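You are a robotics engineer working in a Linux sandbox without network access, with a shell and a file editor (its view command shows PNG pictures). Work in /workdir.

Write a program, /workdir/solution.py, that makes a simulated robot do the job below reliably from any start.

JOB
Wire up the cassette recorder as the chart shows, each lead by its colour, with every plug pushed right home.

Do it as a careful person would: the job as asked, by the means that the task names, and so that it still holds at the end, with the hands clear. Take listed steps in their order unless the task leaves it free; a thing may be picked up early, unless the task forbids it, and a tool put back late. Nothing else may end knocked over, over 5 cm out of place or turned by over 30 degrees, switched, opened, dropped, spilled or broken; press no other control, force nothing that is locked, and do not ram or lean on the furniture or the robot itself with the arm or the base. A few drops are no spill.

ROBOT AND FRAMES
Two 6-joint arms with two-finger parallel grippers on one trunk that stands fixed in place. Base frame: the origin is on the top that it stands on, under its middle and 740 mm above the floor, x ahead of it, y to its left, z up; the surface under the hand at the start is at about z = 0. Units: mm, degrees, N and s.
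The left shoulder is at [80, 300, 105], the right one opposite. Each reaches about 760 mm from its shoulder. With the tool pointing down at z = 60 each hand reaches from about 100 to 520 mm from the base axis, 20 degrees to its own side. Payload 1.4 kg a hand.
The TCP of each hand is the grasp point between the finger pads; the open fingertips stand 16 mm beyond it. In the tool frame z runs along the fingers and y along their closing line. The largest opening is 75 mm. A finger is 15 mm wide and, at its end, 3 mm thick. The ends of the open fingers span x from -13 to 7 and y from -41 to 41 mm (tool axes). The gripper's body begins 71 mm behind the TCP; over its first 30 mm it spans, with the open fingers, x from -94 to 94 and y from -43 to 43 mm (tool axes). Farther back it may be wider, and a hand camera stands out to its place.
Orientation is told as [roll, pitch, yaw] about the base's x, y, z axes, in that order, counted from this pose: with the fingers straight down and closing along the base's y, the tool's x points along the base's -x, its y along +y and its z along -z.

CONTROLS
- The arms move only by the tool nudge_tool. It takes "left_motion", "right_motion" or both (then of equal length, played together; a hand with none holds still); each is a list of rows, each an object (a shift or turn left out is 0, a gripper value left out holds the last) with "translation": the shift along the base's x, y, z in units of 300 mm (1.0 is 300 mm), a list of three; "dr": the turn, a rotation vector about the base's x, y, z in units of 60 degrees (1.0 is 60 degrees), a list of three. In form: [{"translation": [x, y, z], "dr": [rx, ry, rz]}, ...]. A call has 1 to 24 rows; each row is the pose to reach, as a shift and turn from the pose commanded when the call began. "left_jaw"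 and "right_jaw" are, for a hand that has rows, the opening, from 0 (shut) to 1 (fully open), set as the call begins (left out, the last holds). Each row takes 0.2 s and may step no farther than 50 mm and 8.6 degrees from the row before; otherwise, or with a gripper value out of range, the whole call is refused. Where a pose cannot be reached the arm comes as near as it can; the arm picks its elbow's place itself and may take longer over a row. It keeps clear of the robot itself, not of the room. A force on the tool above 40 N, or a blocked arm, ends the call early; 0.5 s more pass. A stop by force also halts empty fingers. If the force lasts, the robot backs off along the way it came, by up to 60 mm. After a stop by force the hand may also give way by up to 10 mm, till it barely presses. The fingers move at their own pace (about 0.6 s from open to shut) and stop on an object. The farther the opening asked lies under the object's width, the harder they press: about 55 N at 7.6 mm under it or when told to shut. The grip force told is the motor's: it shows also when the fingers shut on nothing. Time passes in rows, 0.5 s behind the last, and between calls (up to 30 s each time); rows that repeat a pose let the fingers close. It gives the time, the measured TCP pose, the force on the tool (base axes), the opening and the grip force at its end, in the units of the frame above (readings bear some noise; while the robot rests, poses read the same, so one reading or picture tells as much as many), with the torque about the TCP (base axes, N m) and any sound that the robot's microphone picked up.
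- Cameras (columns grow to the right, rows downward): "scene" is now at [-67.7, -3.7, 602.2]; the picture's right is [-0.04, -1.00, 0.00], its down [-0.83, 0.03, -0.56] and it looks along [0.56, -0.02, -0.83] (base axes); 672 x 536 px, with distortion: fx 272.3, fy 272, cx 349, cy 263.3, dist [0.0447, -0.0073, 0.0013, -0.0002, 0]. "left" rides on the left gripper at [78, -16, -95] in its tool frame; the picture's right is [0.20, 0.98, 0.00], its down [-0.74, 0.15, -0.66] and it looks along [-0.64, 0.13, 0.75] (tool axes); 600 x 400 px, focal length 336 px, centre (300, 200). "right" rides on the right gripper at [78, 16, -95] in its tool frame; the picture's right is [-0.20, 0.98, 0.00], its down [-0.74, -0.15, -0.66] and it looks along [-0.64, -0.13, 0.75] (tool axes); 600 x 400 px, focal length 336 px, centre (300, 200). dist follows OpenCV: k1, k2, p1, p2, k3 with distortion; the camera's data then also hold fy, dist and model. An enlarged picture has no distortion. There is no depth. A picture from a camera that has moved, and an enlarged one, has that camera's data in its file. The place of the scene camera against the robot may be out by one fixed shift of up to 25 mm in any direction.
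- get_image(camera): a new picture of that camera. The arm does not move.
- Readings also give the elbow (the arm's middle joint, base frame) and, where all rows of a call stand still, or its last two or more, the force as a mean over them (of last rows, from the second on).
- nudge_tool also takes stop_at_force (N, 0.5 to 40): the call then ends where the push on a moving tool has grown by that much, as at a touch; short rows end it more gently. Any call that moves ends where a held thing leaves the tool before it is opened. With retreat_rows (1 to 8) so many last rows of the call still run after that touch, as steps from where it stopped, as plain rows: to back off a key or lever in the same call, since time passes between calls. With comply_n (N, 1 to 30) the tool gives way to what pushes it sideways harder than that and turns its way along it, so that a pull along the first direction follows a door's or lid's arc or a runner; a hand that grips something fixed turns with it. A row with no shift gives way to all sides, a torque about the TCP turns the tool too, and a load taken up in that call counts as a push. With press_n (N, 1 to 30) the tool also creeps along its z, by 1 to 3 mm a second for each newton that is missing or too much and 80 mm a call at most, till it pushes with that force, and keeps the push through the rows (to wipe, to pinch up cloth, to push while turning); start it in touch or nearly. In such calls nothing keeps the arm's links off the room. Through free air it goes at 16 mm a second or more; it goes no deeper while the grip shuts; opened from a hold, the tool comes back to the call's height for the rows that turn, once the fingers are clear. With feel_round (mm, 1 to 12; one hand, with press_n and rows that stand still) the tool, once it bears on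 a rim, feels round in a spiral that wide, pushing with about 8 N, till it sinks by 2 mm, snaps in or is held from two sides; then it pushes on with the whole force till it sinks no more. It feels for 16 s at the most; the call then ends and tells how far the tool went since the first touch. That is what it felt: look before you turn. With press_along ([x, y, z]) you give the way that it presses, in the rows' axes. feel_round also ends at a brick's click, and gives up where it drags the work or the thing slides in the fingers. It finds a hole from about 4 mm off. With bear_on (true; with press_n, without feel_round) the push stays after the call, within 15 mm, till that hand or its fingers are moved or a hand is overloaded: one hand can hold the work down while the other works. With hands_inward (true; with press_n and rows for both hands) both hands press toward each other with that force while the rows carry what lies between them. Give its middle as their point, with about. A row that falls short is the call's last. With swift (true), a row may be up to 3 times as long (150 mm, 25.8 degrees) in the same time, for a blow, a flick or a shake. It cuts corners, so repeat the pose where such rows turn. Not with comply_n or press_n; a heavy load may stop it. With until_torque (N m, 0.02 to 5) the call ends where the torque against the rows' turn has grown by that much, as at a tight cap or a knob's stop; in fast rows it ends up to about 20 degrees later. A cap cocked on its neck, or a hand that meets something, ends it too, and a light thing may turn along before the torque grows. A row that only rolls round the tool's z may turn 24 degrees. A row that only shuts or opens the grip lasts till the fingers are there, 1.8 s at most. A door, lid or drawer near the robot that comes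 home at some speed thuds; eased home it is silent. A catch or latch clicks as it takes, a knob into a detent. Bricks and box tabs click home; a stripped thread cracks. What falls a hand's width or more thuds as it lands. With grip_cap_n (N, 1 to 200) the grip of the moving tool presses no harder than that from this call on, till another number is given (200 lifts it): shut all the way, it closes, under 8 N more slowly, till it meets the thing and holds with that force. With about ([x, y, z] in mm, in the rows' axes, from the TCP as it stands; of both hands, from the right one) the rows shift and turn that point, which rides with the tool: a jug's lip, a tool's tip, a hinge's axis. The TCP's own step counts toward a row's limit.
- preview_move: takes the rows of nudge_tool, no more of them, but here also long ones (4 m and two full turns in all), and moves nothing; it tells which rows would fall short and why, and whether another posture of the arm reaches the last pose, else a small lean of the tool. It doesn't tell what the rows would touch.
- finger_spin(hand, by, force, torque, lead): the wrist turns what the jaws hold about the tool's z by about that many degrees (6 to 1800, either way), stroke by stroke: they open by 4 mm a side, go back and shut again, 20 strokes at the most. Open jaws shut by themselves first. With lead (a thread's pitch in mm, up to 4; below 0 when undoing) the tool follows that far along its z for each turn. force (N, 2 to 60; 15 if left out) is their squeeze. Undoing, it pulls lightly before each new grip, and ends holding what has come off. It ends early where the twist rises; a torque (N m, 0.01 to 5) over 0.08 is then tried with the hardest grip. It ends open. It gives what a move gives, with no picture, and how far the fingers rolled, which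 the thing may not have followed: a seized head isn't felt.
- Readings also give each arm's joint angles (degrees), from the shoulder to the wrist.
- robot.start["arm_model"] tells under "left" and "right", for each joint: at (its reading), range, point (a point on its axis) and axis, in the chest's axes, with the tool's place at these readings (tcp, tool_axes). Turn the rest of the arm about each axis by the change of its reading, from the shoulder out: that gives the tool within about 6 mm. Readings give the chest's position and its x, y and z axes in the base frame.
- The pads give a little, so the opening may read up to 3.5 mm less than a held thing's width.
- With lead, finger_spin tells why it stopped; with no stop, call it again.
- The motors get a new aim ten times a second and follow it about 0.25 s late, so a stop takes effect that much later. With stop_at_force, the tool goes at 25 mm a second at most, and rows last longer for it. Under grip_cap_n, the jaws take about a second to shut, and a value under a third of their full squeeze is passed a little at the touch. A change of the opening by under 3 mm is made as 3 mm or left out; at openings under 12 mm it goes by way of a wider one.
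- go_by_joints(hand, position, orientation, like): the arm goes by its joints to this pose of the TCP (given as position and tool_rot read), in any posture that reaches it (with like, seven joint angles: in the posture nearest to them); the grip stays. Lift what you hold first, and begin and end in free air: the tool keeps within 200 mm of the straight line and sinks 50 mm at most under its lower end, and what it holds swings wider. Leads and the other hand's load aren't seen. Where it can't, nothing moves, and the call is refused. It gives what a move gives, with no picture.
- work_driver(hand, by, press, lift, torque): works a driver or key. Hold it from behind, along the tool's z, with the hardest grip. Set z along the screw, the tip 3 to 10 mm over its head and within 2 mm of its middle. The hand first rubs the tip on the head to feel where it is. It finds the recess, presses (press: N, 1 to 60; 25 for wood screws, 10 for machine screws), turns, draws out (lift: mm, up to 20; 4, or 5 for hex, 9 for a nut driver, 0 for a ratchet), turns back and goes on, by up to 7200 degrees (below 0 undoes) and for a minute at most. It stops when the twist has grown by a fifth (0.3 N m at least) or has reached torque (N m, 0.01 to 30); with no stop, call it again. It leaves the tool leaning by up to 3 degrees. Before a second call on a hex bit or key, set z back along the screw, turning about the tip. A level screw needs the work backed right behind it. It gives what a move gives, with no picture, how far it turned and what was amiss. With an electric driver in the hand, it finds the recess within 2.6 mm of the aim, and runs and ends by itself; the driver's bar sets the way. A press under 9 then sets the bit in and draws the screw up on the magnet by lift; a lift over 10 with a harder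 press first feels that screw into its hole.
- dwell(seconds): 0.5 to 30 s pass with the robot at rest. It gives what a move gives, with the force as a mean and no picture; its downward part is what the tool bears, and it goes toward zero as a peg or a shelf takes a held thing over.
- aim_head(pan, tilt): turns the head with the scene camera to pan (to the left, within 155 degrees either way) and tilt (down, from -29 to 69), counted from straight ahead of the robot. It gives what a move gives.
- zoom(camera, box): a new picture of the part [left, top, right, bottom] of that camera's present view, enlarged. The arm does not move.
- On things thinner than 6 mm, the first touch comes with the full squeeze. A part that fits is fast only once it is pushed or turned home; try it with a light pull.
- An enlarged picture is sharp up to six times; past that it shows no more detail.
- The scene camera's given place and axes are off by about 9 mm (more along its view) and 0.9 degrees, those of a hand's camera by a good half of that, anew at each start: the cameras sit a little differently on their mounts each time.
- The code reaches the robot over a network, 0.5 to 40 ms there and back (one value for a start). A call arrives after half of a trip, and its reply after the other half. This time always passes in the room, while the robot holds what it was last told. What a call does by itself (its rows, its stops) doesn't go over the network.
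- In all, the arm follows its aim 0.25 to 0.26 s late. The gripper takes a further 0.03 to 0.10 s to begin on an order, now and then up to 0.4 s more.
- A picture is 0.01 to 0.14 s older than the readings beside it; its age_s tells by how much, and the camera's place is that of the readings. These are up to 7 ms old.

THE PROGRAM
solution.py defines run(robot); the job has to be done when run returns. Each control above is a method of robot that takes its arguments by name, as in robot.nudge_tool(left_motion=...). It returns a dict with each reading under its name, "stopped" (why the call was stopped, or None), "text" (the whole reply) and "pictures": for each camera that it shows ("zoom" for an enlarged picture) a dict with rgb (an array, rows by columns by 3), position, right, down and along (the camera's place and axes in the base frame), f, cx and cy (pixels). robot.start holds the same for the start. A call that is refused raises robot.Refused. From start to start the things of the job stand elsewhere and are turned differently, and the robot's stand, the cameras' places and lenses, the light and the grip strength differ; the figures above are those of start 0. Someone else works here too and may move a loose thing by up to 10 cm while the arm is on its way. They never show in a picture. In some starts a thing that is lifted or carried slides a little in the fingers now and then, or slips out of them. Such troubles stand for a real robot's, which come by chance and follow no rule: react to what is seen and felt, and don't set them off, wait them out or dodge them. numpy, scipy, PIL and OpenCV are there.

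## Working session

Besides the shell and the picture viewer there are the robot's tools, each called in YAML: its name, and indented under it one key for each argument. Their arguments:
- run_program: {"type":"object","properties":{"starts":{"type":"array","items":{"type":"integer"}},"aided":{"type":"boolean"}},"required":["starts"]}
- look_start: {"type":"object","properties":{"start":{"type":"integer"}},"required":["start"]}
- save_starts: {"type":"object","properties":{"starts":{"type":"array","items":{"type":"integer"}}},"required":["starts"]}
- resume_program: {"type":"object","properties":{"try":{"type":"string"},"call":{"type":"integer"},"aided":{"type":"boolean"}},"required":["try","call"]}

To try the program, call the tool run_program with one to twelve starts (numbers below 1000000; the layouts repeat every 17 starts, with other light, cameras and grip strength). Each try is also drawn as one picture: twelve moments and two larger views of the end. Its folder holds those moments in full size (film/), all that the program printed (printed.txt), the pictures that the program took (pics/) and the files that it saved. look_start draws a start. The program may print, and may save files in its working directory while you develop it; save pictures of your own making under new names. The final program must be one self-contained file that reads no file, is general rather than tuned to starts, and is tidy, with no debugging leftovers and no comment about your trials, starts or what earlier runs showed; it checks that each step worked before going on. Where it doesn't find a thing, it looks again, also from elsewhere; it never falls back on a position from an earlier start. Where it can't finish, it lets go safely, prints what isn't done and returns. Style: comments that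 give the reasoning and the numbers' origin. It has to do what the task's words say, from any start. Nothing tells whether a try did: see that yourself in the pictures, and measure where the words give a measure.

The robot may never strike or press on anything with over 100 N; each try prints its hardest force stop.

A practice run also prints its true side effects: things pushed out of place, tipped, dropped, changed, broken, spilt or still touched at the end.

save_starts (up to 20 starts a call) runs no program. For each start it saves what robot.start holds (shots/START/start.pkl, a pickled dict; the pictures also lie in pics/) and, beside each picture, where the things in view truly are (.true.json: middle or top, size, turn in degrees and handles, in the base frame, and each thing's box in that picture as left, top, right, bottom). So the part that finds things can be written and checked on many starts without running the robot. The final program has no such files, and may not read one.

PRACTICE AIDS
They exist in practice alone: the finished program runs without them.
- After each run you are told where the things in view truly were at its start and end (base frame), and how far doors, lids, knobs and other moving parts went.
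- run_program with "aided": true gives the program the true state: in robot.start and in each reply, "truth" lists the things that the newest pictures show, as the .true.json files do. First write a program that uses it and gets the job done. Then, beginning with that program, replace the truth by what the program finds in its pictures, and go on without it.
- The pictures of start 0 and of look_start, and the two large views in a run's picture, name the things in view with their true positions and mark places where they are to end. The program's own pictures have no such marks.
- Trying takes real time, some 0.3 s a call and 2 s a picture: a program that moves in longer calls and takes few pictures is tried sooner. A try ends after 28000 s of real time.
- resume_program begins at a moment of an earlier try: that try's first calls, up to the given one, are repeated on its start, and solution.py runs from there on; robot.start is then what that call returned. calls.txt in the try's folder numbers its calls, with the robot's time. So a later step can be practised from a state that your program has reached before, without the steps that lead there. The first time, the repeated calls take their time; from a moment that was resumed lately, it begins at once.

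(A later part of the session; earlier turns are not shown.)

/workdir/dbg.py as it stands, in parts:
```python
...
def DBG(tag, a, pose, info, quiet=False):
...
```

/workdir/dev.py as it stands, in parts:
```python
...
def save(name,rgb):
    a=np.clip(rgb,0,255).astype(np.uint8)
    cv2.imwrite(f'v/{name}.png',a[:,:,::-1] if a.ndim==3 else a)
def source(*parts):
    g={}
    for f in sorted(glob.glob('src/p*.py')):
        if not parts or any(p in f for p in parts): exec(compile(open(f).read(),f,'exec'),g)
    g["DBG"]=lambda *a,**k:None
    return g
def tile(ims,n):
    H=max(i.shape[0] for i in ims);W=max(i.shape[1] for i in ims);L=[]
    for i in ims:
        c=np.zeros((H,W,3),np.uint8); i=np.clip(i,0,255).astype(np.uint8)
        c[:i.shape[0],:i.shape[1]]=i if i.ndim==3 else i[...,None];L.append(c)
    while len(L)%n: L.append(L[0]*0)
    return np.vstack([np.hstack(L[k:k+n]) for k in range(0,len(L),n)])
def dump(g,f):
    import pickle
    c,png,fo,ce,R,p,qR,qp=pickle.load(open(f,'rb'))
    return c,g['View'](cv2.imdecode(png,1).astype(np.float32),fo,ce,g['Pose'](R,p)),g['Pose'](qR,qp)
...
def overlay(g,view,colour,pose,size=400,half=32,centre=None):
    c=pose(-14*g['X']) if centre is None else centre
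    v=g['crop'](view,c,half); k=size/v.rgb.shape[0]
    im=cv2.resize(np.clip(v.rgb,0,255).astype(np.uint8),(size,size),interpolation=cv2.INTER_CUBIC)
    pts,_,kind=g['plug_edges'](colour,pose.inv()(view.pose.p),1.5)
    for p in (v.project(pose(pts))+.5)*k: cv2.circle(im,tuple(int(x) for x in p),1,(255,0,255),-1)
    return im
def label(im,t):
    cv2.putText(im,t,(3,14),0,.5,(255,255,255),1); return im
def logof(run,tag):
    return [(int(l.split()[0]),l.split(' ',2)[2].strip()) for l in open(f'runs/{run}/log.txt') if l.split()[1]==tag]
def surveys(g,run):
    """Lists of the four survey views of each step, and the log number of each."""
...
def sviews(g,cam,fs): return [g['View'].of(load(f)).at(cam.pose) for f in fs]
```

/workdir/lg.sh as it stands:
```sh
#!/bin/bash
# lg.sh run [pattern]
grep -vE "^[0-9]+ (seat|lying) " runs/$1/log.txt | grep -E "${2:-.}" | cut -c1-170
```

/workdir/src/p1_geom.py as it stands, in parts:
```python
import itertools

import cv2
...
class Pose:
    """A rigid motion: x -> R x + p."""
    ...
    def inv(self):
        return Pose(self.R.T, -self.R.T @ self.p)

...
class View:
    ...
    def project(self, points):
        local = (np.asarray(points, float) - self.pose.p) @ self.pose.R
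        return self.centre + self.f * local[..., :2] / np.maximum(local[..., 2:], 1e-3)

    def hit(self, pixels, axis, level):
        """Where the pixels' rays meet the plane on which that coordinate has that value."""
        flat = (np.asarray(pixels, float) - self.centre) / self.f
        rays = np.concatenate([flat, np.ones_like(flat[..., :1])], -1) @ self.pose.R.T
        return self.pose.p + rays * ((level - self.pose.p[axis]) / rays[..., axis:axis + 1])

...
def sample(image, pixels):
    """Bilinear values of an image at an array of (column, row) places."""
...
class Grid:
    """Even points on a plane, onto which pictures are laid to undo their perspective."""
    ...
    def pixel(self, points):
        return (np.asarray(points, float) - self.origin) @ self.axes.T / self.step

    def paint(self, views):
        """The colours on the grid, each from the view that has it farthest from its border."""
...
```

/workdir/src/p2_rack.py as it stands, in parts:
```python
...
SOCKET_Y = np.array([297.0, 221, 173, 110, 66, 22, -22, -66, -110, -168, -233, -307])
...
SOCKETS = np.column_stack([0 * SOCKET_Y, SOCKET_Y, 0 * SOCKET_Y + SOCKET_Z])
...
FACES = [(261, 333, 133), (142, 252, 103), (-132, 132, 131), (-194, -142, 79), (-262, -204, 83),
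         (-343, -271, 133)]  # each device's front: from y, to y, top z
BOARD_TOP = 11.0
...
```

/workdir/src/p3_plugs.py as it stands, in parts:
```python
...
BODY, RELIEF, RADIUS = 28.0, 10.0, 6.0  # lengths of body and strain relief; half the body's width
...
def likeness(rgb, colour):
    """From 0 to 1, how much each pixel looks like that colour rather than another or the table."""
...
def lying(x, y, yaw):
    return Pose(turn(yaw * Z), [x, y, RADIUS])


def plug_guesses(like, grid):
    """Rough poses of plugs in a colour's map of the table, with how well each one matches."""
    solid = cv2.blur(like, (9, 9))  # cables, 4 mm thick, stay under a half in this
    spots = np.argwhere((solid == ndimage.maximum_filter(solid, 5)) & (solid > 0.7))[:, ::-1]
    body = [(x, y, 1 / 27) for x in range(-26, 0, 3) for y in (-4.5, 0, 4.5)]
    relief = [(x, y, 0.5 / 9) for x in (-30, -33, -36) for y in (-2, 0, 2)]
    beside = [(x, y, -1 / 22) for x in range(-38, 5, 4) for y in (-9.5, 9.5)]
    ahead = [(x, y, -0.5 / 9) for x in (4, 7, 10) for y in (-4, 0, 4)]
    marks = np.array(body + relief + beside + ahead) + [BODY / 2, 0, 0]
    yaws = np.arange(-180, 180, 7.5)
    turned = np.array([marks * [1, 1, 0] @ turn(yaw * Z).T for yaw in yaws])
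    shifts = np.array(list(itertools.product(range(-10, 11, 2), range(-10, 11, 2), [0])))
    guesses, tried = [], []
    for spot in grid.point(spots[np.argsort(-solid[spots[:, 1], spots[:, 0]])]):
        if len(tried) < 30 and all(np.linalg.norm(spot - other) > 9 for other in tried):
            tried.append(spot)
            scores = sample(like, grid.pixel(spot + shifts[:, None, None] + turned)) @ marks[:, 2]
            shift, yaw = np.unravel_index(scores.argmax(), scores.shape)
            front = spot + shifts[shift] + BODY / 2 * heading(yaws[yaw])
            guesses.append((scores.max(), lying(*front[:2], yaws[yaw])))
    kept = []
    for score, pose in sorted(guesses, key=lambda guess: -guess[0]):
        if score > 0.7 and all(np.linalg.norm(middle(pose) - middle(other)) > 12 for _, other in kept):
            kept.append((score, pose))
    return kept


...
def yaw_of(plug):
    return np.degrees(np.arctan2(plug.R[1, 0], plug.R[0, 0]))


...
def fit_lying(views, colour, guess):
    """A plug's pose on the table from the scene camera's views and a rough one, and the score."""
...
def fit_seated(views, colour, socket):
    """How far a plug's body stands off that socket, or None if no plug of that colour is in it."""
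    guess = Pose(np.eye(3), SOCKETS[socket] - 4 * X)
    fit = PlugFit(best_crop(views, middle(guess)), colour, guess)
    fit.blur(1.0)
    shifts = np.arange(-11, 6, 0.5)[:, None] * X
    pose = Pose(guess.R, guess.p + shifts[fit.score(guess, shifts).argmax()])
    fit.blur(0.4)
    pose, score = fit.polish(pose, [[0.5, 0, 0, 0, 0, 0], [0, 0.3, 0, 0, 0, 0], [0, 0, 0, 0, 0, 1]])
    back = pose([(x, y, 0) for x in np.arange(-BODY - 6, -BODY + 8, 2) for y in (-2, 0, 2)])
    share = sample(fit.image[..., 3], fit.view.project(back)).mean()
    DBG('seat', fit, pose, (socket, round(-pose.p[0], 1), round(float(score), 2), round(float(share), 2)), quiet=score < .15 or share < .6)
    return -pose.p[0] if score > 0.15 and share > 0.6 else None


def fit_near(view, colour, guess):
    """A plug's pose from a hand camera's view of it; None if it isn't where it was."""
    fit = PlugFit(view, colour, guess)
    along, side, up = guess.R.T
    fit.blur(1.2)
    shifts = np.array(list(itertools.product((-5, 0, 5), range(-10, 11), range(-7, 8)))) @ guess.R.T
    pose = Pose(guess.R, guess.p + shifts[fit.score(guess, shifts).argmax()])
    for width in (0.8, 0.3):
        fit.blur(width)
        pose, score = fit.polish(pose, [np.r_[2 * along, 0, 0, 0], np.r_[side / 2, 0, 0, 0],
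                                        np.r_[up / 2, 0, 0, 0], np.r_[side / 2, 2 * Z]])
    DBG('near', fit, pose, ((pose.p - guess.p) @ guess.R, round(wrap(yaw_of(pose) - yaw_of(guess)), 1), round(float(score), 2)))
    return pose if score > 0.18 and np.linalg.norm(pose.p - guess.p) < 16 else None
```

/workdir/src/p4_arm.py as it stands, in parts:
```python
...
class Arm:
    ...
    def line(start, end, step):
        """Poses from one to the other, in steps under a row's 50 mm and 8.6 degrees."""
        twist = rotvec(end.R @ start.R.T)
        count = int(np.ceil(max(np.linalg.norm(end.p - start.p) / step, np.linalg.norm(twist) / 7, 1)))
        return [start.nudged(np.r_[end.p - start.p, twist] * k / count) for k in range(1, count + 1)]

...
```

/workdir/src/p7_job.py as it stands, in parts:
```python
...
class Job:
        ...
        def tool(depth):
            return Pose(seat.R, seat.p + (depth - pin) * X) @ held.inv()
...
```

```bash
cd /workdir; python3 sm.py 017_start3 017_start0 017_start7 017_start9 017_start12 2>&1 | cut -c1-230; ls v | tr '\n' ' ' | cut -c1-1500
```

```text
== 017_start3
21 T0+12 red(-84,8,4)>5 l c0.0 N0.51 H(27 -10 0 0.7) H(28 -10 0 0.7) E(4.8 0.3 -0.1) P16/17N:-0.1 20/21N:-0.1
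56 T1+11 yellow(-78,-34,-4)>6 l c0.0 N0.6 H(30 -10 0 0.7) H(29 -10 1 0.7) E(3.4 0.1 -0.1) P20/22N:0.9 24/24N:0.8
92 T2+10 green(-105,-333,-9)>11 r c0.0 N0.5 H(27 -10 0 0.7) H(26 -10 0 0.7) E(6.2 0.6 0.1) P16/17N:0.3 20/21N:0.3
127 T3+9 black(-66,-129,9)>7 r c0.04 N0.34 H(23 -10 0 0.6) H(23 -10 1 0.6) E(2.2 0.1 -0.6) H(22 -10 1 0.6) E(2.8 0.3 0.2) P20/20N:0.4 24/23N:0.4
168 T4+8 yellow(-66,-114,-27)>9 r c0.0 N0.52 H(32 -10 -0 0.6) H(32 -10 0 0.7) E(5.2 0.7 -0.2) P20/20N:-1.0 24/22N:-1.0
204 T5+7 green(-61,-240,19)>8 r c0.09 N0.45 H(22 -1 -13 0.5) H(19 -7 -4 0.4)
231 T5+7 blue(-110,303,3)>0 N c0.25 SHIFT[left -60. 300. 6. 0 25 0] N0.39 d(-0. 2.8)
256 T5+7 white(-134,110,-10)>4 l c0.0 N0.43 H(28 -10 0 0.7) H(28 -10 0 0.6) E(4.8 0.4 -0.) P16/12N:0.2 20/20N:0.1
291 T6+6 white(-116,189,55)>1 l c0.0 N0.25 d(-2.9 1.5) H(22 -10 0 0.6) H(22 -10 0 0.5) E(5.1 0.1 0.2) P16/18N:0.7 20/20N:0.7
326 T7+5 blue(-64,300,-5)>0 l c0.31 N0.4 H(24 -10 1 0.6) E(6.8 0.4 0.3) P12/14N:-0.1 16/19N:-0.2
360 T8+4 black(-56,-196,-35)>10 r c0.0 N0.24(9.2 -0.3 -2.) d(1.9 2.4) H(17 -10 0 0.5) H(18 -10 0 0.5)
387 T8+4 blue(-88,211,-34)>3 l c0.26 N0.39 H(26 -10 0 0.6) H(26 -10 0 0.5) E(0.1 3.5 -3.4) H(26 -11 1 0.5) E(-0. 2.5 -4.1) H(25 -11 1 0.5) E(3.2 0.4 -1.9) P16/14N:1.2 20/23N:0.8
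432 T9+3 green(-62,-241,18)>8 r c0.08 N0.44 H(23 -11 2 0.5) H(23 -10 2 0.5) E(5.4 0.5 -0.2) P16/14N:0.0 20/20N:0.0
467 T10+2 black(-57,-195,-38)>10 r c0.0 N0.19(14.6 -0.9 -3.7) d(1.9 4.2) H(19 -10 4 0.3) H(14 -10 0 0.5)
494 T10+2 red(-60,101,26)>2 l c0.86 N0.36(6.7 0.3 -1.5) d(-1.7 5.3) H(24 -7 -1 0.4) H(24 -9 -4 0.5) E(2.2 2.9 -3.9) H(30 -10 -2 0.4) E(9.4 1. 3.1) P12/8N:-2.3 16/11N:-2.9
533 T11+1 !2:6.7 PROUD[red 2 left] N0.29 d(-2.3 2.9) H(32 -6 -7 0.5) P28/29N:1.6 32/32N:1.6
566 T11+1 !2:5.7 PROUD[red 2 left] N0.29 d(-1.1 2.6) H(34 -8 -4 0.5) P12/14N:0.7 16/16N:0.6
595 T11+1 !2:5.6 black(-56,-194,-39)>10 n c0.0 SHIFT[right -60. -225. 6. 0 25 0] N0.27
620 T11+1 !2:5.7 black(-68,-237,-44)>10 r c0.0 N0.27 H(27 -10 -0 0.6) H(27 -10 0 0.5) E(3.2 0.6 -0.2) P16/17N:-0.1 20/20N:-0.1
655 T12+0 !2:5.6
gaps 0:-0.5 1:0.2 2:5.6 3:-0.2 4:0.0 5:-0.4 6:-0.2 7:-1.4 8:-0.7 9:-0.2 10:-1.3 11:-0.6 loose 0
== 017_start0
21 T0+12 red(-78,20,6)>5 r c0.0 N0.54 H(28 -10 0 0.7) E(3.8 -0.1 -0.) P20/21N:0.3 24/24N:0.3
57 T1+11 yellow(-75,-26,10)>6 r c0.0 N0.61 H(30 -10 0 0.7) H(29 -10 0 0.7) E(3.5 -0.3 0.1) P20/20N:1.0 24/24N:1.0
93 T2+10 white(-77,202,14)>1 l c0.0 N0.53 H(28 -10 -0 0.5) E(6.1 -0.4 0.3) P16/17N:0.5 20/18N:0.5
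128 T3+9 red(-69,100,26)>2 l c0.0 N0.41 H(27 -10 0 0.6) H(27 -10 0 0.7) E(4.2 -0. 0.) P20/20N:0.1 24/25N:0.1
164 T4+8 white(-55,132,-21)>4 l c0.0 N0.32 d(-1.4 1.7) H(33 -12 4 0.4) H(23 -11 1 0.5) E(0.6 -2.7 2.2) H(23 -11 0 0.5) E(3.2 -0. 0.1) P20/19N:-0.6 24/22N:-0.6
205 T5+7 black(-104,-195,-7)>10 r c0.0 N0.4 H(25 -10 0 0.7) H(25 -10 0 0.6) E(3.7 -0.3 0.2) P16/17N:0.3 20/20N:0.2
240 T6+6 yellow(-54,-100,-20)>9 r c0.0 N0.52 H(30 -10 0 0.6) H(32 -11 0 0.6) E(6.4 -0.3 0.1) P12/8N:-0.7 16/15N:-2.1
274 T7+5 black(-85,-115,40)>7 r c0.17 N0.23 d(-0.3 3.7) H(20 -11 -0 0.5) H(13 -10 1 0.5)
301 T7+5 green(-47,-302,21)>11 r c0.45 N0.54 H(27 -10 0 0.7) H(26 -10 1 0.6) E(7.2 -0.3 0.1) P12/12N:0.2 16/16N:0.2
335 T8+4 blue(-117,309,-4)>0 N c0.77 SHIFT[left -60. 255. 6. 0 25 0] N0.45
360 T8+4 black(-79,-116,40)>7 r c0.17 N0.27 d(-2. 2.8) H(20 -13 3 0.5) H(14 -11 1 0.6)
387 T8+4 blue(-86,242,22)>3 l c0.63 N0.33 d(-1.3 1.6) H(25 -10 0 0.7) H(25 -10 0 0.6) E(4.4 -0.3 0.1) P16/16N:0.2 20/20N:0.1
422 T9+3 !9:0.5 blue(-65,261,41)>0 l c0.45 N0.28 H(26 -10 0 0.6) H(25 -10 0 0.6) E(4.6 -0.2 -0.) P16/16N:0.2 20/20N:0.2
457 T10+2 !9:0.5 black(-72,-121,34)>7 n c0.4 SHIFT[right -75. -90. 6. 0 25 0] N0.13(-4.1 -3.3 -7.7)
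481 T10+2 green(-62,-237,20)>8 r c1.47 N0.46 H(24 -10 -1 0.5) H(24 -10 0 0.6) E(-0.9 3.6 -5.7) H(25 -10 0 0.6) E(3.4 -0.3 0.) P16/19N:0.8 20/23N:0.8
521 T11+1 black(-59,-112,40)>7 r c0.67 N0.28(6.2 3.3 -0.4)
545 T11+1 black(-106,-97,124)>7 N c0.0 SHIFT[right -105. -90. 6. 0 0 0] N0.2(8. -0.5 -11.2) d(-1.6 10.9)
570 T11+1 black(-111,-72,64)>7 r c1.56 N0.17
593 T11+1 black(-114,-72,70)>7 r c1.61 N0.16(8.9 3.3 -6.6)
616 T11+1 black(-114,-81,50)>7 r c0.09 N0.23(8.7 0.3 -1.3) d(0.7 2.1) H(26 -3 -7 0.4) H(16 -10 1 0.6)
643 T11+1 black(-113,-82,51)>7 r c0.07 N0.2(31.1 -1.1 -9.1)
666 T11+1 black(-113,-82,51)>7 n c0.07 SHIFT[right -75. -75. 6. 0 25 0] N0.28
gaps 0:-0.4 1:0.1 2:-0.2 3:-0.6 4:0.0 5:-0.2 6:0.0 8:0.1 9:0.3 10:-1.3 11:-0.4 loose 1
== 017_start7
21 T0+12 green(-82,-309,-38)>11 r c0.0 N0.46 H(27 -10 0 0.6) E(6.2 0.2 0.1) P12/16N:0.1 16/16N:0.1
55 T1+11 blue(-99,344,38)>0 l c0.03 N0.22(-1.1 2.7 -8.6) d(-1. 8.7) H(29 -10 1 0.6) H(28 -11 2 0.6) E(5.8 -0.2 0.1) P12/10N:0.8 16/18N:0.5
89 T2+10 blue(-28,290,26)>3 l c0.0 N0.31 d(-7.6 7.4) H(22 -16 6 0.3) H(22 -20 10 0.4) E(3.1 3.7 -3.3) P28/30N:8.5 32/36N:8.5
127 T3+9 !3:8.0 PROUD[blue 3 right] N0.38 d(1.8 1.6) H(34 -11 -6 0.5) P28/28N:3.3 32/28N:3.0
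160 T3+9 !3:3.1 PROUD[blue 3 right] N0.35(6.7 -0.2 -1.6) d(-0.1 2.4) H(19 -7 -2 0.5) P28/29N:5.3 32/30N:5.2
193 T3+9 !3:2.9 white(-126,128,1)>1 l c0.0 N0.28 H(27 -10 -0 0.6) H(27 -10 0 0.5) E(4.2 -0.2 0.4) P16/15N:0.3 20/20N:0.3
228 T4+8 !3:2.9 white(-133,43,-61)>4 l c0.0 N0.16(19.5 1.9 -4.7)
251 T4+8 !3:2.9 black(-33,-88,-3)>7 r c0.0 N0.34 H(23 -10 0 0.6) H(23 -10 1 0.6) E(3.4 0.2 -0.4) P16/14N:0.2 20/20N:0.2
286 T5+7 !3:2.9 red(-41,10,2)>5 r c0.0 N0.51 H(30 -10 0 0.7) H(30 -10 -0 0.7) E(7.5 0.2 0.2) P12/13N:0.3 16/18N:0.3
320 T6+6 !3:2.9 red(-36,71,-7)>2 r c0.0 N0.48 H(28 -10 1 0.6) H(28 -10 0 0.6) E(5.2 0.2 0.3) P16/16N:0.4 20/19N:0.4
355 T7+5 !3:2.9 yellow(-110,-3,2)>6 r c0.0 N0.58 H(30 -10 0 0.7) E(5.5 0.1 0.1) P16/16N:0.2 20/21N:0.2
390 T8+4 !3:3.0 yellow(-79,-105,-36)>9 r c0.0 N0.48 H(29 -10 0 0.6) H(30 -10 0 0.6) E(6.6 0. 0.1) P12/11N:-0.8 16/16N:-0.8
424 T9+3 !3:3.0 black(-33,-154,-18)>10 r c0.0 N0.26(6.7 0. -1.9) d(4.5 3.8) H(14 -8 -5 0.5) H(14 -10 -2 0.5)
451 T9+3 !3:2.9 green(-34,-252,-1)>8 r c0.4 N0.39 H(25 -10 0 0.5) E(5.6 0.2 -0.) P16/17N:-0.0 20/20N:-0.0
486 T10+2 !3:2.9 black(-41,-149,-178)>10 N c0.0 white(-134,43,-70)>4 l c0.78 N0.16(27.8 3. -6.5)
510 T10+2 !3:3.0 black(-41,-149,-180)>10 N c0.0 white(-134,43,-69)>4 n c0.79 SHIFT[left -75. 75. 6. 0 25 0] N0.14
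535 T10+2 !3:2.9 black(-41,-149,-179)>10 N c0.0 white(-134,43,-70)>4 l c0.79 N0.17(28.5 3.1 -6.8)
559 T10+2 !3:3.0 black(-41,-149,-179)>10 N c0.0 white(-134,43,-70)>4 l c0.78 N0.17(16.2 1.6 -3.6)
583 T10+2 !3:2.9 black(-41,-149,-179)>10 N c0.0 white(-134,43,-70)>4 n c0.78 SHIFT[left -75. 75. 6. 0 25 0] N0.14(14.4 1.5 -8.9)
608 T10+2 !3:2.9 black(-41,-148,180)>10 N c0.0 white(-134,43,-70)>4 l c0.76 N0.13(8.2 1. -1.7)
632 T10+2 !3:2.9 black(-41,-149,-178)>10 N c0.0 white(-134,43,-70)>4 l c0.77 N0.15(9.7 1. -1.8)
656 T10+2 !3:2.9 black(-49,-148,179)>10 N c0.01 white(-134,43,-70)>4 n c0.78 SHIFT[left -75. 75. 6. 0 25 0] N0.17(16. 1.5 -10.)
gaps 0:-0.2 1:-0.1 2:-0.4 3:2.9 5:-0.7 6:0.1 7:-1.2 8:-0.8 9:0.1 11:-0.5 loose 2
== 017_start9
21 T0+12 red(-52,9,5)>5 r c0.0 N0.54 H(29 -10 0 0.7) E(5. -0. 0.3) P16/16N:0.3 20/20N:0.2
56 T1+11 yellow(-101,-29,12)>6 r c0.0 N0.54 H(29 -10 0 0.7) H(29 -10 0 0.8) E(4.4 -0.1 0.2) P20/20N:0.2 24/23N:0.1
92 T2+10 white(-90,188,23)>1 l c0.0 N0.53 H(28 -10 0 0.6) E(5.1 -0.2 0.4) P12/14N:0.3 16/16N:0.3
126 T3+9 red(-46,79,7)>2 l c0.0 N0.4 H(27 -10 0 0.6) H(28 -10 0 0.7) E(5.9 0.1 0.3) P12/14N:-0.1 16/16N:-0.1
160 T4+8 white(-59,121,-26)>4 l c0.02 N0.37 H(24 -10 1 0.5) H(24 -10 0 0.6) E(3.7 -0.2 0.4) P20/20N:0.7 24/24N:0.7
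196 T5+7 yellow(-66,-107,-14)>9 r c0.01 N0.49 H(28 -10 0 0.7) E(5.8 0.2 0.1) P16/15N:-0.2 20/18N:-0.2
231 T6+6 green(-98,-302,10)>11 N c0.22 SHIFT[right -90. -315. 6. 0 25 0] N0.53
256 T6+6 black(-93,-204,-38)>10 r c0.0 N0.39 d(3.1 1.1) H(26 -10 0 0.5) H(26 -9 -3 0.5) E(0.1 -1.4 -1.8) H(25 -10 0 0.6) E(-1. -0.7 -2.2) H(26 -10 0 0.5) E(4.3 0.1 -1.6) P12/12N:0.3 16/14N:0.3
300 T7+4 blue(-49,349,-3)>0 l c0.29 N0.36 H(23 -10 1 0.7) H(24 -10 1 0.7) E(7.4 -0.2 0.3) P12/15N:0.5 16/17N:0.5
334 T8+4 blue(-29,284,21)>3 l c0.0 N0.37 d(-4.2 3.1) H(22 -11 2 0.5) H(21 -11 2 0.6) E(4.9 -0.1 -0.1) P20/20N:0.4 24/24N:0.4
370 T9+3 black(-29,-185,-27)>7 N c0.05 green(-108,-243,10)>8 r c0.05 N0.54 H(27 -10 0 0.7) E(5.2 0.2 0.2) P16/15N:0.1 20/20N:0.0
406 T10+2 black(-29,-186,-23)>7 N c0.15 green(-93,-316,-63)>11 r c0.0 LOOKFAIL66 LOOKFAIL66 N0.3(7.1 3.1 1.9) H(32 -9 -3 0.6) H(31 -9 -3 0.6) E(6.6 0.6 -0.1) P12/10N:0.7 16/16N:-0.5
441 T11+1 black(-29,-186,-23)>7 N c0.14
gaps 0:-0.3 1:-0.0 2:-0.1 3:-0.5 4:-0.1 5:-0.5 6:0.1 8:-0.5 9:0.1 10:-1.2 11:-0.5 loose 1
== 017_start12
21 T0+12 red(-68,18,-6)>5 r c0.0 N0.52 H(28 -10 1 0.6) E(4.7 -0.3 0.) P20/20N:0.1 24/21N:0.1
57 T1+11 yellow(-47,-28,5)>6 r c0.01 N0.6 H(30 -10 0 0.7) E(4.3 -0.2 0.1) P16/14N:0.4 20/19N:0.2
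92 T2+10 blue(-61,306,7)>0 l c0.0 N0.36 H(23 -10 0 0.7) E(5.8 0.1 0.3) P12/14N:0.3 16/16N:0.3
126 T3+9 green(-62,-314,-21)>11 r c0.02 N0.48 H(25 -10 1 0.7) H(25 -10 1 0.6) E(5.4 -0. 0.) P16/14N:0.2 20/21N:-0.1
161 T4+8 black(-94,-205,-12)>10 r c0.0 N0.36 H(24 -10 1 0.7) H(24 -10 1 0.6) E(2.1 0.2 -0.6) H(24 -10 1 0.6) E(4.4 0. 0.1) P12/12N:0.5 16/17N:0.5
200 T5+7 yellow(-38,-94,-8)>9 r c0.01 N0.48 H(29 -10 1 0.6) E(6. -0.1 -0.1) P20/14N:-0.5 24/20N:-1.9
236 T6+6 red(-51,91,13)>2 l c0.0 N0.39 H(26 -10 0 0.6) H(27 -10 0 0.6) E(5.3 0.3 0.2) P16/16N:-0.9 20/20N:-0.9
271 T7+5 white(-54,120,5)>4 r c0.0 N0.29 H(25 -10 1 0.6) E(6.6 -0. 0.3) P12/9N:0.9 16/17N:0.7
305 T8+4 blue(-45,236,-8)>3 l c0.0 N0.34 d(-0.8 1.7) H(23 -10 1 0.5) H(23 -10 0 0.5) E(5.6 0.3 0.1) P12/10N:0.6 16/16N:-0.4
339 T9+3 green(-34,-251,1)>8 r c0.28 N0.33 d(-1.5 1.8) H(23 -11 1 0.5) H(23 -11 1 0.6) E(4.3 0.1 -0.) P16/14N:-0.2 20/20N:-0.2
374 T10+1 white(-57,186,30)>1 l c1.19 N0.2 H(39 -11 4 0.4) H(28 -10 1 0.6) E(-0.4 -7.3 -2.) H(28 -10 -0 0.6) E(-0.5 -6.7 -1.7) H(28 -10 -0 0.6) E(-1. -6. -3.9) H(28 -10 0 0.6) E(-0.9 -5.4 -2.) H(28 -10 0 0.6) E(-0.8 -6.6 -2.3) H(2
430 T10+1 white(-56,187,32)>1 l c0.0 N0.28 d(-2.1 4.6) H(21 -14 0 0.4) H(22 -16 5 0.5) E(3.3 -1.4 -2.7) P28/26N:5.4 32/33N:5.3
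468 T11+0 !1:6.0 PROUD[white 1 left] N0.38 d(-0.2 3.2) H(30 -13 -3 0.5) P20/20N:0.4 24/23N:0.4
499 T11+0
518 T11+0
gaps 0:-0.5 1:-0.2 2:-0.3 3:-0.4 4:-0.1 5:-0.4 6:0.1 8:-0.5 9:0.1 10:-1.2 11:-0.5 loose 0
T0.pkl T12.pkl T3.pkl T4.pkl T7.pkl T9.pkl a.png all0.png all1.png all2.png survey.pkl 
```

View /workdir/start0/pics/000_scene.png

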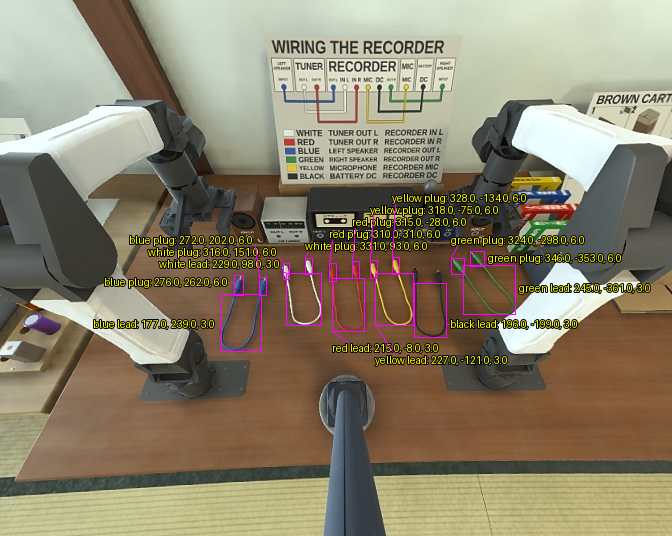

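```bash
cd /workdir; cat > t.py <<'E'
from dev import *
g=source()
ims=[]
def nearest(run,tag,lo,hi):
    return [f for f in sorted(glob.glob(f'runs/{run}/d*_{tag}.pkl')) if lo<=int(os.path.basename(f)[1:5])<=hi]
for run,lo,hi in (('017_start7',89,193),('017_start12',374,400)):
    for f in nearest(run,'held',lo,hi)[:4]:
        c,v,p=dump(g,f); ims.append(label(overlay(g,v,c,p,330,20),run[4:]+os.path.basename(f)))
f=[f for f in nearest('017_start7','seat',193,230)]
for x in f:
    c,v,p=dump(g,x)
    if c=='blue': ims.append(label(overlay(g,v,c,p,330,40),'seat'))
save('a',tile(ims,5))
E
python3 t.py; ./lg.sh 017_start12 | awk '$1>=374 && $1<=412' | cut -c1-150
```

```text
374 table (gaps, 0:-0.5 2:-0.5 3:-0.4 4:-0.3 5:-0.5 6:0.1 8:-0.5 9:0.1 10:-1.2 11:-0.5, loose, 1)
375 plan (white, ([-57.2, 185.6,   6. ]), 30, 1, left, 1.19, 3.66)
378 near (([-0.6,  0. ,  0.7]), (-0.1), 0.2)
379 down (([ 0.1, -1.7,  0.6]), ([-1.4,  0.2,  3.4]))
380 held (([ 38.8,  -0. , -10.6]), (4.4), 0.44, 0.06, 11.6)
382 held (([ 28.3,  -0. , -10.2]), (0.6), 0.56, 0.36, 11.6)
386 enter (([-6.1, -5.5, -1.6]), ([-0.4, -7.3, -2. ]), ([-5.5, -2. ,  0.6]))
387 held (([28.1, -0. , -9.8]), (-0.2), 0.56, 0.35, 11.6)
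391 enter (([-6.6, -3.9, -0.3]), ([-0.5, -6.7, -1.7]), ([-6.6, -2. , -0.9]))
392 held (([27.6, -0. , -9.8]), (-0.2), 0.56, 0.38, 11.6)
396 enter (([-6.6, -3.5, -2.2]), ([-1. , -6. , -3.9]), ([-7. , -1.8,  0.2]))
397 held (([27.8, -0. , -9.9]), (0.0), 0.56, 0.36, 11.6)
401 enter (([-6.4, -2.9, -1. ]), ([-0.9, -5.4, -2. ]), ([-5.8, -1.6,  0. ]))
402 held (([27.9,  0. , -9.9]), (0.1), 0.57, 0.38, 11.6)
406 enter (([-6.1, -4.3, -0.6]), ([-0.8, -6.6, -2.3]), ([-6.9, -3.6, -0.2]))
407 held (([ 28.1,   0. , -10. ]), (0.2), 0.57, 0.38, 11.6)
411 enter (([-5.3, -1.1, -1.6]), ([-0.6, -3.5, -3.3]), ([-6.9, -2.3, -0.8]))
```

View /workdir/v/a.png

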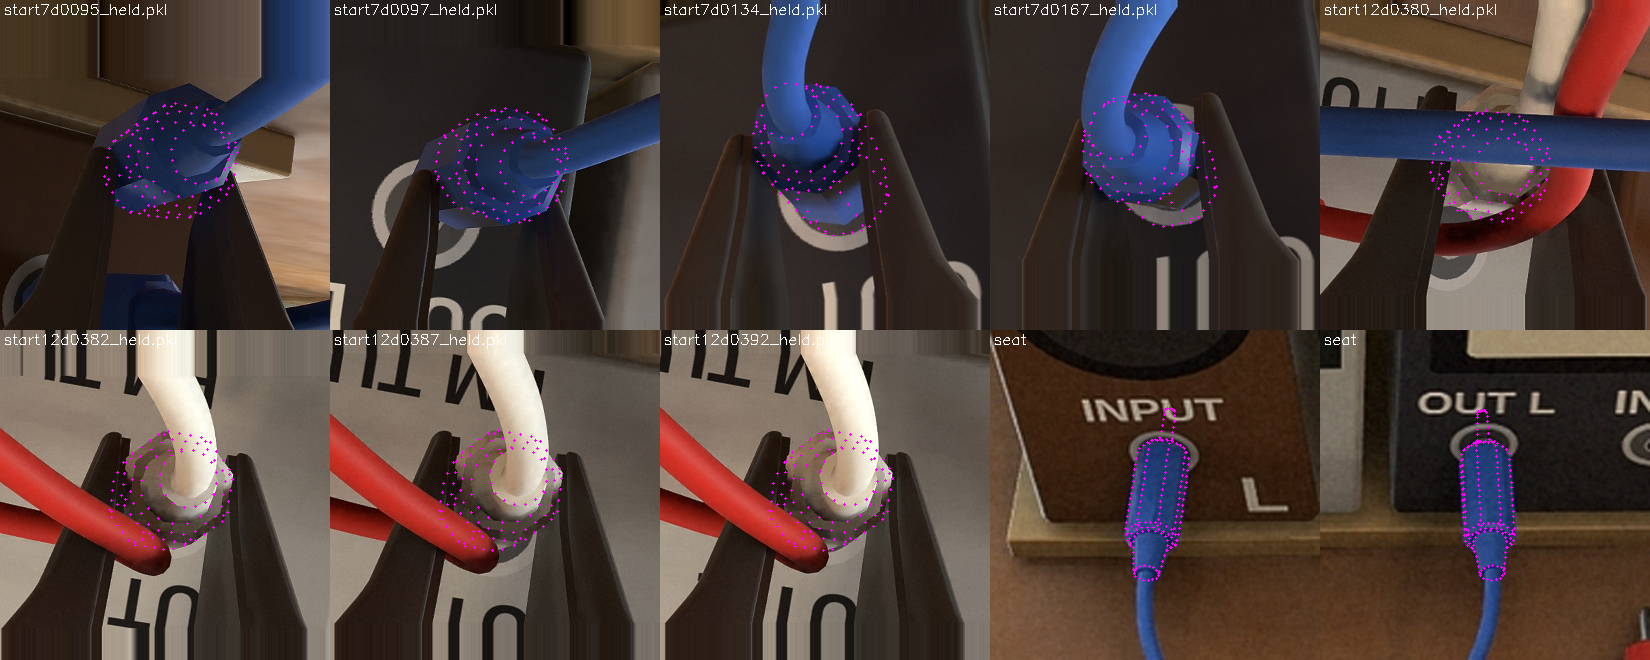

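```bash
cd /workdir; cat > t.py <<'E'
from dev import *
import re
A=[];H=[]
for r in glob.glob('runs/017*')+glob.glob('runs/016*'):
    r=r[5:]; L=open(f'runs/{r}/log.txt').read().split('\n'); plan=None
    for l in L:
        w=l.split(' ',2)
        if len(w)<3: continue
        nums=[float(x) for x in re.findall(r'-?\d+\.?\d*',w[2])]
        if w[1]=='plan': plan=nums
        if w[1]=='near' and plan: A.append(nums[:5]+plan[:4])
        if w[1]=='held': H.append(nums)
A=np.array(A); good=A[:,4]>0.33
print(good.sum(),len(A)); print('mean',A[good,:4].mean(0),'sd',A[good,:4].std(0)); print('p95',np.percentile(abs(A[good,:4]),[50,90,97,100],axis=0))
far=good&(abs(A[:,6])>230); print(far.sum(),np.percentile(abs(A[far,:4]),[50,90,100],axis=0))
H=np.array([h for h in H if len(h)==7]); g=H[:,4]>0.55
print('held',g.sum(),len(H),np.percentile(H[g][:,[0,2,3,5,6]],[0,3,50,97,100],axis=0))
E
python3 t.py; grep -n "" runs/017_start7/calls.txt | sed -n '1,3p'; wc -l runs/017_start7/calls.txt
```

```text
72 110
mean [ 0.03 -0.03  0.34 -0.19] sd [2.29 0.41 0.85 0.8 ]
p95 [[1.6  0.3  0.75 0.3 ]
 [3.37 0.6  1.49 0.9 ]
 [4.57 0.79 1.77 2.07]
 [6.7  1.7  2.4  3.4 ]]
24 [[1.45 0.2  0.45 0.5 ]
 [3.73 0.67 0.9  1.32]
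 [6.7  1.7  2.4  3.4 ]]
held 123 177 [[ 14.   -11.1   -3.1    0.1   11.2 ]
 [ 22.13 -10.53  -0.13   0.36  11.5 ]
 [ 27.5  -10.1    0.3    1.    11.6 ]
 [ 31.4   -9.8    1.     1.    12.  ]
 [ 32.5   -8.9    1.6    1.    12.  ]]
1:1 0.1 s zoom
2:2 2.0 s nudge_tool
3:3 2.0 s preview_move
704 runs/017_start7/calls.txt
```

```bash
cd /workdir; cp -r src src017; python3 - <<'E'
import re
p='src/p3_plugs.py'; s=open(p).read()
i=s.index('def fit_near'); s=s[:i]
s=s.replace('''    body = [(x, y, 1 / 27) for x in range(-26, 0, 3) for y in (-4.5, 0, 4.5)]
''','''    body = [(x, y, 1 / 27) for x in range(-26, 0, 3) for y in (-4.5, 0, 4.5)]
''')
s=s.replace('''            shift, yaw = np.unravel_index(scores.argmax(), scores.shape)
''','''            scores -= 0.1 * (abs(yaws) > 110)  # where both ends look alike, it points to the devices
            shift, yaw = np.unravel_index(scores.argmax(), scores.shape)
''')
s=s.replace('''    return -pose.p[0] if score > 0.15 and share > 0.6 else None
''','''    # The black plugs' front edge hardly shows on the dark sockets, and they read 0.9 mm too deep.
    return 0.9 * (colour == "black") - pose.p[0] if score > 0.15 and share > 0.6 else None
''')
open(p,'w').write(s)
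p='src/p1_geom.py'; s=open(p).read()
s=s.replace('import itertools\n','import functools\nimport itertools\n',1); open(p,'w').write(s)
E
cat > src/p6_table.py <<'E'
# ---------------------------------------------------------------- what lies on the table

# The chart's sockets for each lead, counted from the left.
WIRING = {"blue": (0, 3), "white": (1, 4), "red": (2, 5), "yellow": (6, 9), "black": (7, 10), "green": (8, 11)}
COLOUR = {socket: colour for colour, pair in WIRING.items() for socket in pair}
PARTNER = {socket: sum(pair) - socket for pair in WIRING.values() for socket in pair}
TABLE_GRID = Grid([-12, 540, 8], -Y, -X, (1080, 330), 1.0)
CABLE = 300.0  # a lead's length between its strain reliefs


def gripper_points(jaw):
    """Points on the gripper's hull in the tool frame.  The flare's slope was found by touch."""
    points = []
    for z in np.arange(16, -101, -6.0):
        share = min((16 - z) / 80, 1)
        half = np.interp(z, [-64, -20, 16], [45, jaw / 2 + 11.8, jaw / 2 + 3])
        points += itertools.product(np.linspace(-4.5 - 90 * share, 6 + 30 * share, 6), (-half, 0, half), [z])
    points += itertools.product((57, 99), (-37, 0, 37), (-116, -80))  # the camera
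    points += itertools.product((-40, 0, 40), (-40, 0, 40), (-130, -160, -190))  # the wrist
    return np.array(points)


def in_socket(socket, gap=0.0):
    return Pose(np.eye(3), SOCKETS[socket] - gap * X)


class Table:
    """The plugs, cables and other things as the scene camera's views show them (rack frame)."""

    def __init__(self, views):
        image, seen = TABLE_GRID.paint(views)
        seen[0] = False  # beyond the grid's first row lies the devices' board
        other = ((likeness(image, "table") < 0.5) & seen).astype(np.uint8)
        # What is much wider than a plug is something else: a box, a book or one of the arms.
        bulk = cv2.morphologyEx(other, cv2.MORPH_OPEN, np.ones((25, 25), np.uint8))
        self.bulk = cv2.dilate(bulk, np.ones((15, 15), np.uint8))
        self.likes = {colour: likeness(image, colour) * (seen & (self.bulk == 0)) for colour in WIRING}
        self.gaps = {}  # for each socket with its plug in it, how far that stands off
        self.loose = {}  # for the other sockets, where their plugs lie
        self.dim = set()  # the sockets whose plugs were hard to make out
        for socket, colour in COLOUR.items():
            gap = fit_seated(views, colour, socket)
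            if gap is not None:
                self.gaps[socket] = gap
                # Seen from above, the seated plug lies over the table too.
                ends = views[0].project(in_socket(socket, gap)([0 * X, -(BODY + RELIEF) * X]))
                ends = TABLE_GRID.pixel(views[0].hit(ends, 2, TABLE_GRID.origin[2])).astype(int)
                cv2.line(self.likes[colour], *ends.tolist(), 0, 14)
        for colour, pair in WIRING.items():
            self.find_loose(views, colour, [socket for socket in pair if socket not in self.gaps])
        self.image = image  #DBG

    def foreign(self, colour):
        return np.max([like for other, like in self.likes.items() if other != colour], 0)

    def find_loose(self, views, colour, sockets):
        if not sockets:
            return
        # Where another cable crosses a plug, the plug is taken to go on underneath.
        like = self.likes[colour]
        like = np.maximum(like, cv2.dilate(like, np.ones((5, 5), np.uint8)) * self.foreign(colour))
        fits = []
        for rough, guess in plug_guesses(like, TABLE_GRID)[:5]:
            pose, fine = fit_lying(views, colour, guess)
            fits.append((rough + 2 * fine, pose))
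        DBG('lying', None, None, (colour, len(sockets), [round(float(f[0]), 2) for f in fits]), quiet=True)
        # Free plugs score 1.6 to 2.6, half-hidden ones from 1.1, and bends of a cable mostly less.
        fits = [fit for fit in sorted(fits, key=lambda fit: -fit[0]) if fit[0] > 1.0][:len(sockets)]
        if len(fits) == 1:
            sockets = sorted(sockets, key=lambda socket: abs(SOCKET_Y[socket] - fits[0][1].p[1]))
        # The left plug takes the left socket, so that the lead isn't twisted.
        for socket, (score, pose) in zip(sockets, sorted(fits, key=lambda fit: -fit[1](-BODY * X)[1])):
            self.loose[socket] = pose
            if score < 1.4:
                self.dim.add(socket)

    def clearance(self, tool, jaw, own=None):
        """How far the gripper at that pose keeps from the devices, the plugs in them and other things."""
        points = tool(gripper_points(jaw))
        boxes = [((0, low, 0), (400, high, top)) for low, high, top in FACES]
        boxes += [((-12, -343, 0), (400, 333, BOARD_TOP))]
        boxes += [((8, -190, 0), (55, -146, 200)), ((65, -999, 0), (400, 999, 999))]  # microphone, chart
        boxes += [((-12, 350, 0), (400, 999, 250)), ((-12, -999, 0), (400, -360, 250))]  # not looked at
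        boxes += [(SOCKETS[socket] - [BODY + 4 + gap, RADIUS, RADIUS], SOCKETS[socket] + [0, RADIUS, RADIUS])
                  for socket, gap in self.gaps.items() if socket != own]
        low, high = np.array(boxes, float).transpose(1, 0, 2)[:, :, None]
        aside = points[(points[:, 2] < 200) & (abs(points[:, 1]) > 350) & (points[:, 0] > -230)]
        if len(aside) and sample(self.bulk, TABLE_GRID.pixel(aside)).any():
            return 0.0
        return np.linalg.norm(np.maximum(np.maximum(low - points, points - high), 0), axis=-1).min()

    def crowding(self, socket, plug, along):
        """From 0 to about 1, how much of other leads is seen where the fingers would close on a plug."""
        marks = plug(list(itertools.product(along + np.arange(-10, 9, 2), range(-15, 16, 2), [0])))
        return 5 * sample(self.foreign(COLOUR[socket]), TABLE_GRID.pixel(marks)).mean()


# ---------------------------------------------------------------- the order of the plugs
# The leads overlap, so each connected cable comes to lie across plugs that are still loose, and the
# fingers would catch it along with them.  The figures below were fitted to pictures of such leads.

def lead_points(one, other):
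    """Points along a lead whose plugs have these poses.  The cable is stiff enough to form a bow, and
    from a socket it sinks to the table within about 130 mm."""
    t = np.linspace(0, 1, 60)[:, None]
    ends = [plug(-(BODY + RELIEF) * X) for plug in (one, other)]
    inward, bows = (ends[1] - ends[0]) / 5, np.arange(20, 300, 8.0)[:, None, None]
    knots = [ends[0], ends[0] - bows * one.R[:, 0] + inward, ends[1] - bows * other.R[:, 0] - inward, ends[1]]
    paths = sum(weight * t ** k * (1 - t) ** (3 - k) * knots[k] for k, weight in enumerate((1, 3, 3, 1)))
    path = paths[abs(np.linalg.norm(np.diff(paths, axis=1), axis=2).sum(1) - CABLE).argmin()]
    share = np.maximum(1 - CABLE * t / 130, 0)
    path[:, 2:] = ends[0][2] * share + ends[1][2] * share[::-1]
    body = np.arange(0, -BODY - RELIEF, -5)[:, None] * X
    return np.vstack([path, one(body), other(body)])


def cover(plug, points):
    """From 0 to 1, how much a lead with these points lies over a plug or in the way of the fingers."""
    x, y, z = plug.inv()(points).T
    # The fingers come down behind x = -10 and slope up to the rear at 45 degrees.  Ahead of them only
    # what lies on the plug itself matters.
    lengthwise = np.maximum(-32 - np.maximum(z, 0) - x, x - np.where(z > 15, -10, 14))
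    sideways = abs(y) - np.where(x < -10, 13, 6)
    return np.exp(-np.hypot(np.maximum(lengthwise, 0), np.maximum(sideways, 0)).min() / 7)


def dragged(free, moved, socket):
    """Where a lead's free end comes to lie when the other end is moved into a socket: right to about
    5 mm and 7 degrees."""
    side = 1 if socket < PARTNER[socket] else -1
    way = [moved.p[0], side * (moved.p[1] - SOCKET_Y[socket]), side * np.clip(yaw_of(moved), -60, 60), 1]
    dx, dy, twist = np.array([[-0.16, 0.19, -0.04, 2], [0.31, -0.12, 0.35, 5.7], [0.39, 0.28, -0.31, 9.7]]) @ way
    return lying(min(free.p[0] + dx, -26), free.p[1] + side * dy, yaw_of(free) + side * twist)


def at_rest(x, y, other):
    """A plug laid at that place, turned as the cable's spring will turn it."""
    ahead, left, _ = other.inv()([x, y, 0])
    twist = 0.35 * (ahead + 40 * (other.p[2] > 20)) + 0.25 * (45 - abs(left))
    return lying(x, y, np.clip(yaw_of(other) - np.sign(left) * twist, -40, 40))


class Outlook:
    """Foresees how hard each loose plug is to take once certain others have been connected."""

    def __init__(self, loose):
        self.loose = loose
        self.pose, self.points, self.cover = map(functools.cache, (self.pose, self.points, self.cover))

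    def pose(self, socket, done):
        """A plug's pose when these sockets of its own lead have been served."""
        if socket in done or socket not in self.loose:
            return in_socket(socket)
        first = PARTNER[socket]
        return dragged(self.loose[socket], self.loose[first], first) if done else self.loose[socket]

    def points(self, pair, done):
        return lead_points(*(self.pose(socket, done) for socket in pair))

    def cover(self, socket, done, pair, pair_done):
        return cover(self.pose(socket, done), self.points(pair, pair_done))

    def covered(self, socket, done=frozenset()):
        own = done & {PARTNER[socket]}
        return sum(self.cover(socket, own, pair, done & set(pair)) for pair in WIRING.values() if socket not in pair)

    def risk(self, socket, done=frozenset()):
        """A plug that lies across or up against the board may need moving too."""
        plug = self.pose(socket, done & {PARTNER[socket]})
        awkward = np.interp(abs(yaw_of(plug)), [40, 80], [0, 0.6]) + np.interp(plug.p[0], [-40, -25], [0, 0.3])
        return min(self.covered(socket, done), 1.3) + awkward

    def total(self, order):
        return sum(self.risk(socket, frozenset(order[:k])) for k, socket in enumerate(order))

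    def orders(self):
        """For each plug that might go first, the least risk of the whole job and the order with it."""
        def starting_with(socket, done):
            risk, order = best(done | {socket})
            return risk + self.risk(socket, done), (socket,) + order

        @functools.cache
        def best(done):
            return min((starting_with(socket, done) for socket in self.loose if socket not in done), default=(0, ()))
        return [starting_with(socket, frozenset()) for socket in self.loose]
E
cat > t.py <<'E'
from dev import *
import time,pickle,re
g=source()
out={}
for s in (0,3,7,9,12,4):
    run=f'017_start{s}'
    cam,S=surveys(g,run); out[s]=[]
    plans=logof(run,'plan')
    for k,(n,fs) in enumerate(S):
        if len(fs)<4: break
        t=g['Table'](sviews(g,cam,fs))
        out[s].append((n,t.gaps,{k:(p.p[0],p.p[1],g['yaw_of'](p)) for k,p in t.loose.items()},t.dim,{k:t.crowding(k,p,-17) for k,p in t.loose.items()}))
        if len(t.gaps)+len(t.loose)<12 or t.dim: print(s,n,len(t.gaps),len(t.loose),'dim',{k:np.round(out[s][-1][2][k]) for k in t.dim},flush=True)
pickle.dump(out,open('v/tables.pkl','wb'))
E
time python3 t.py
```

```text
real	2m1.219s
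user	1m57.270s
sys	0m3.463s
```

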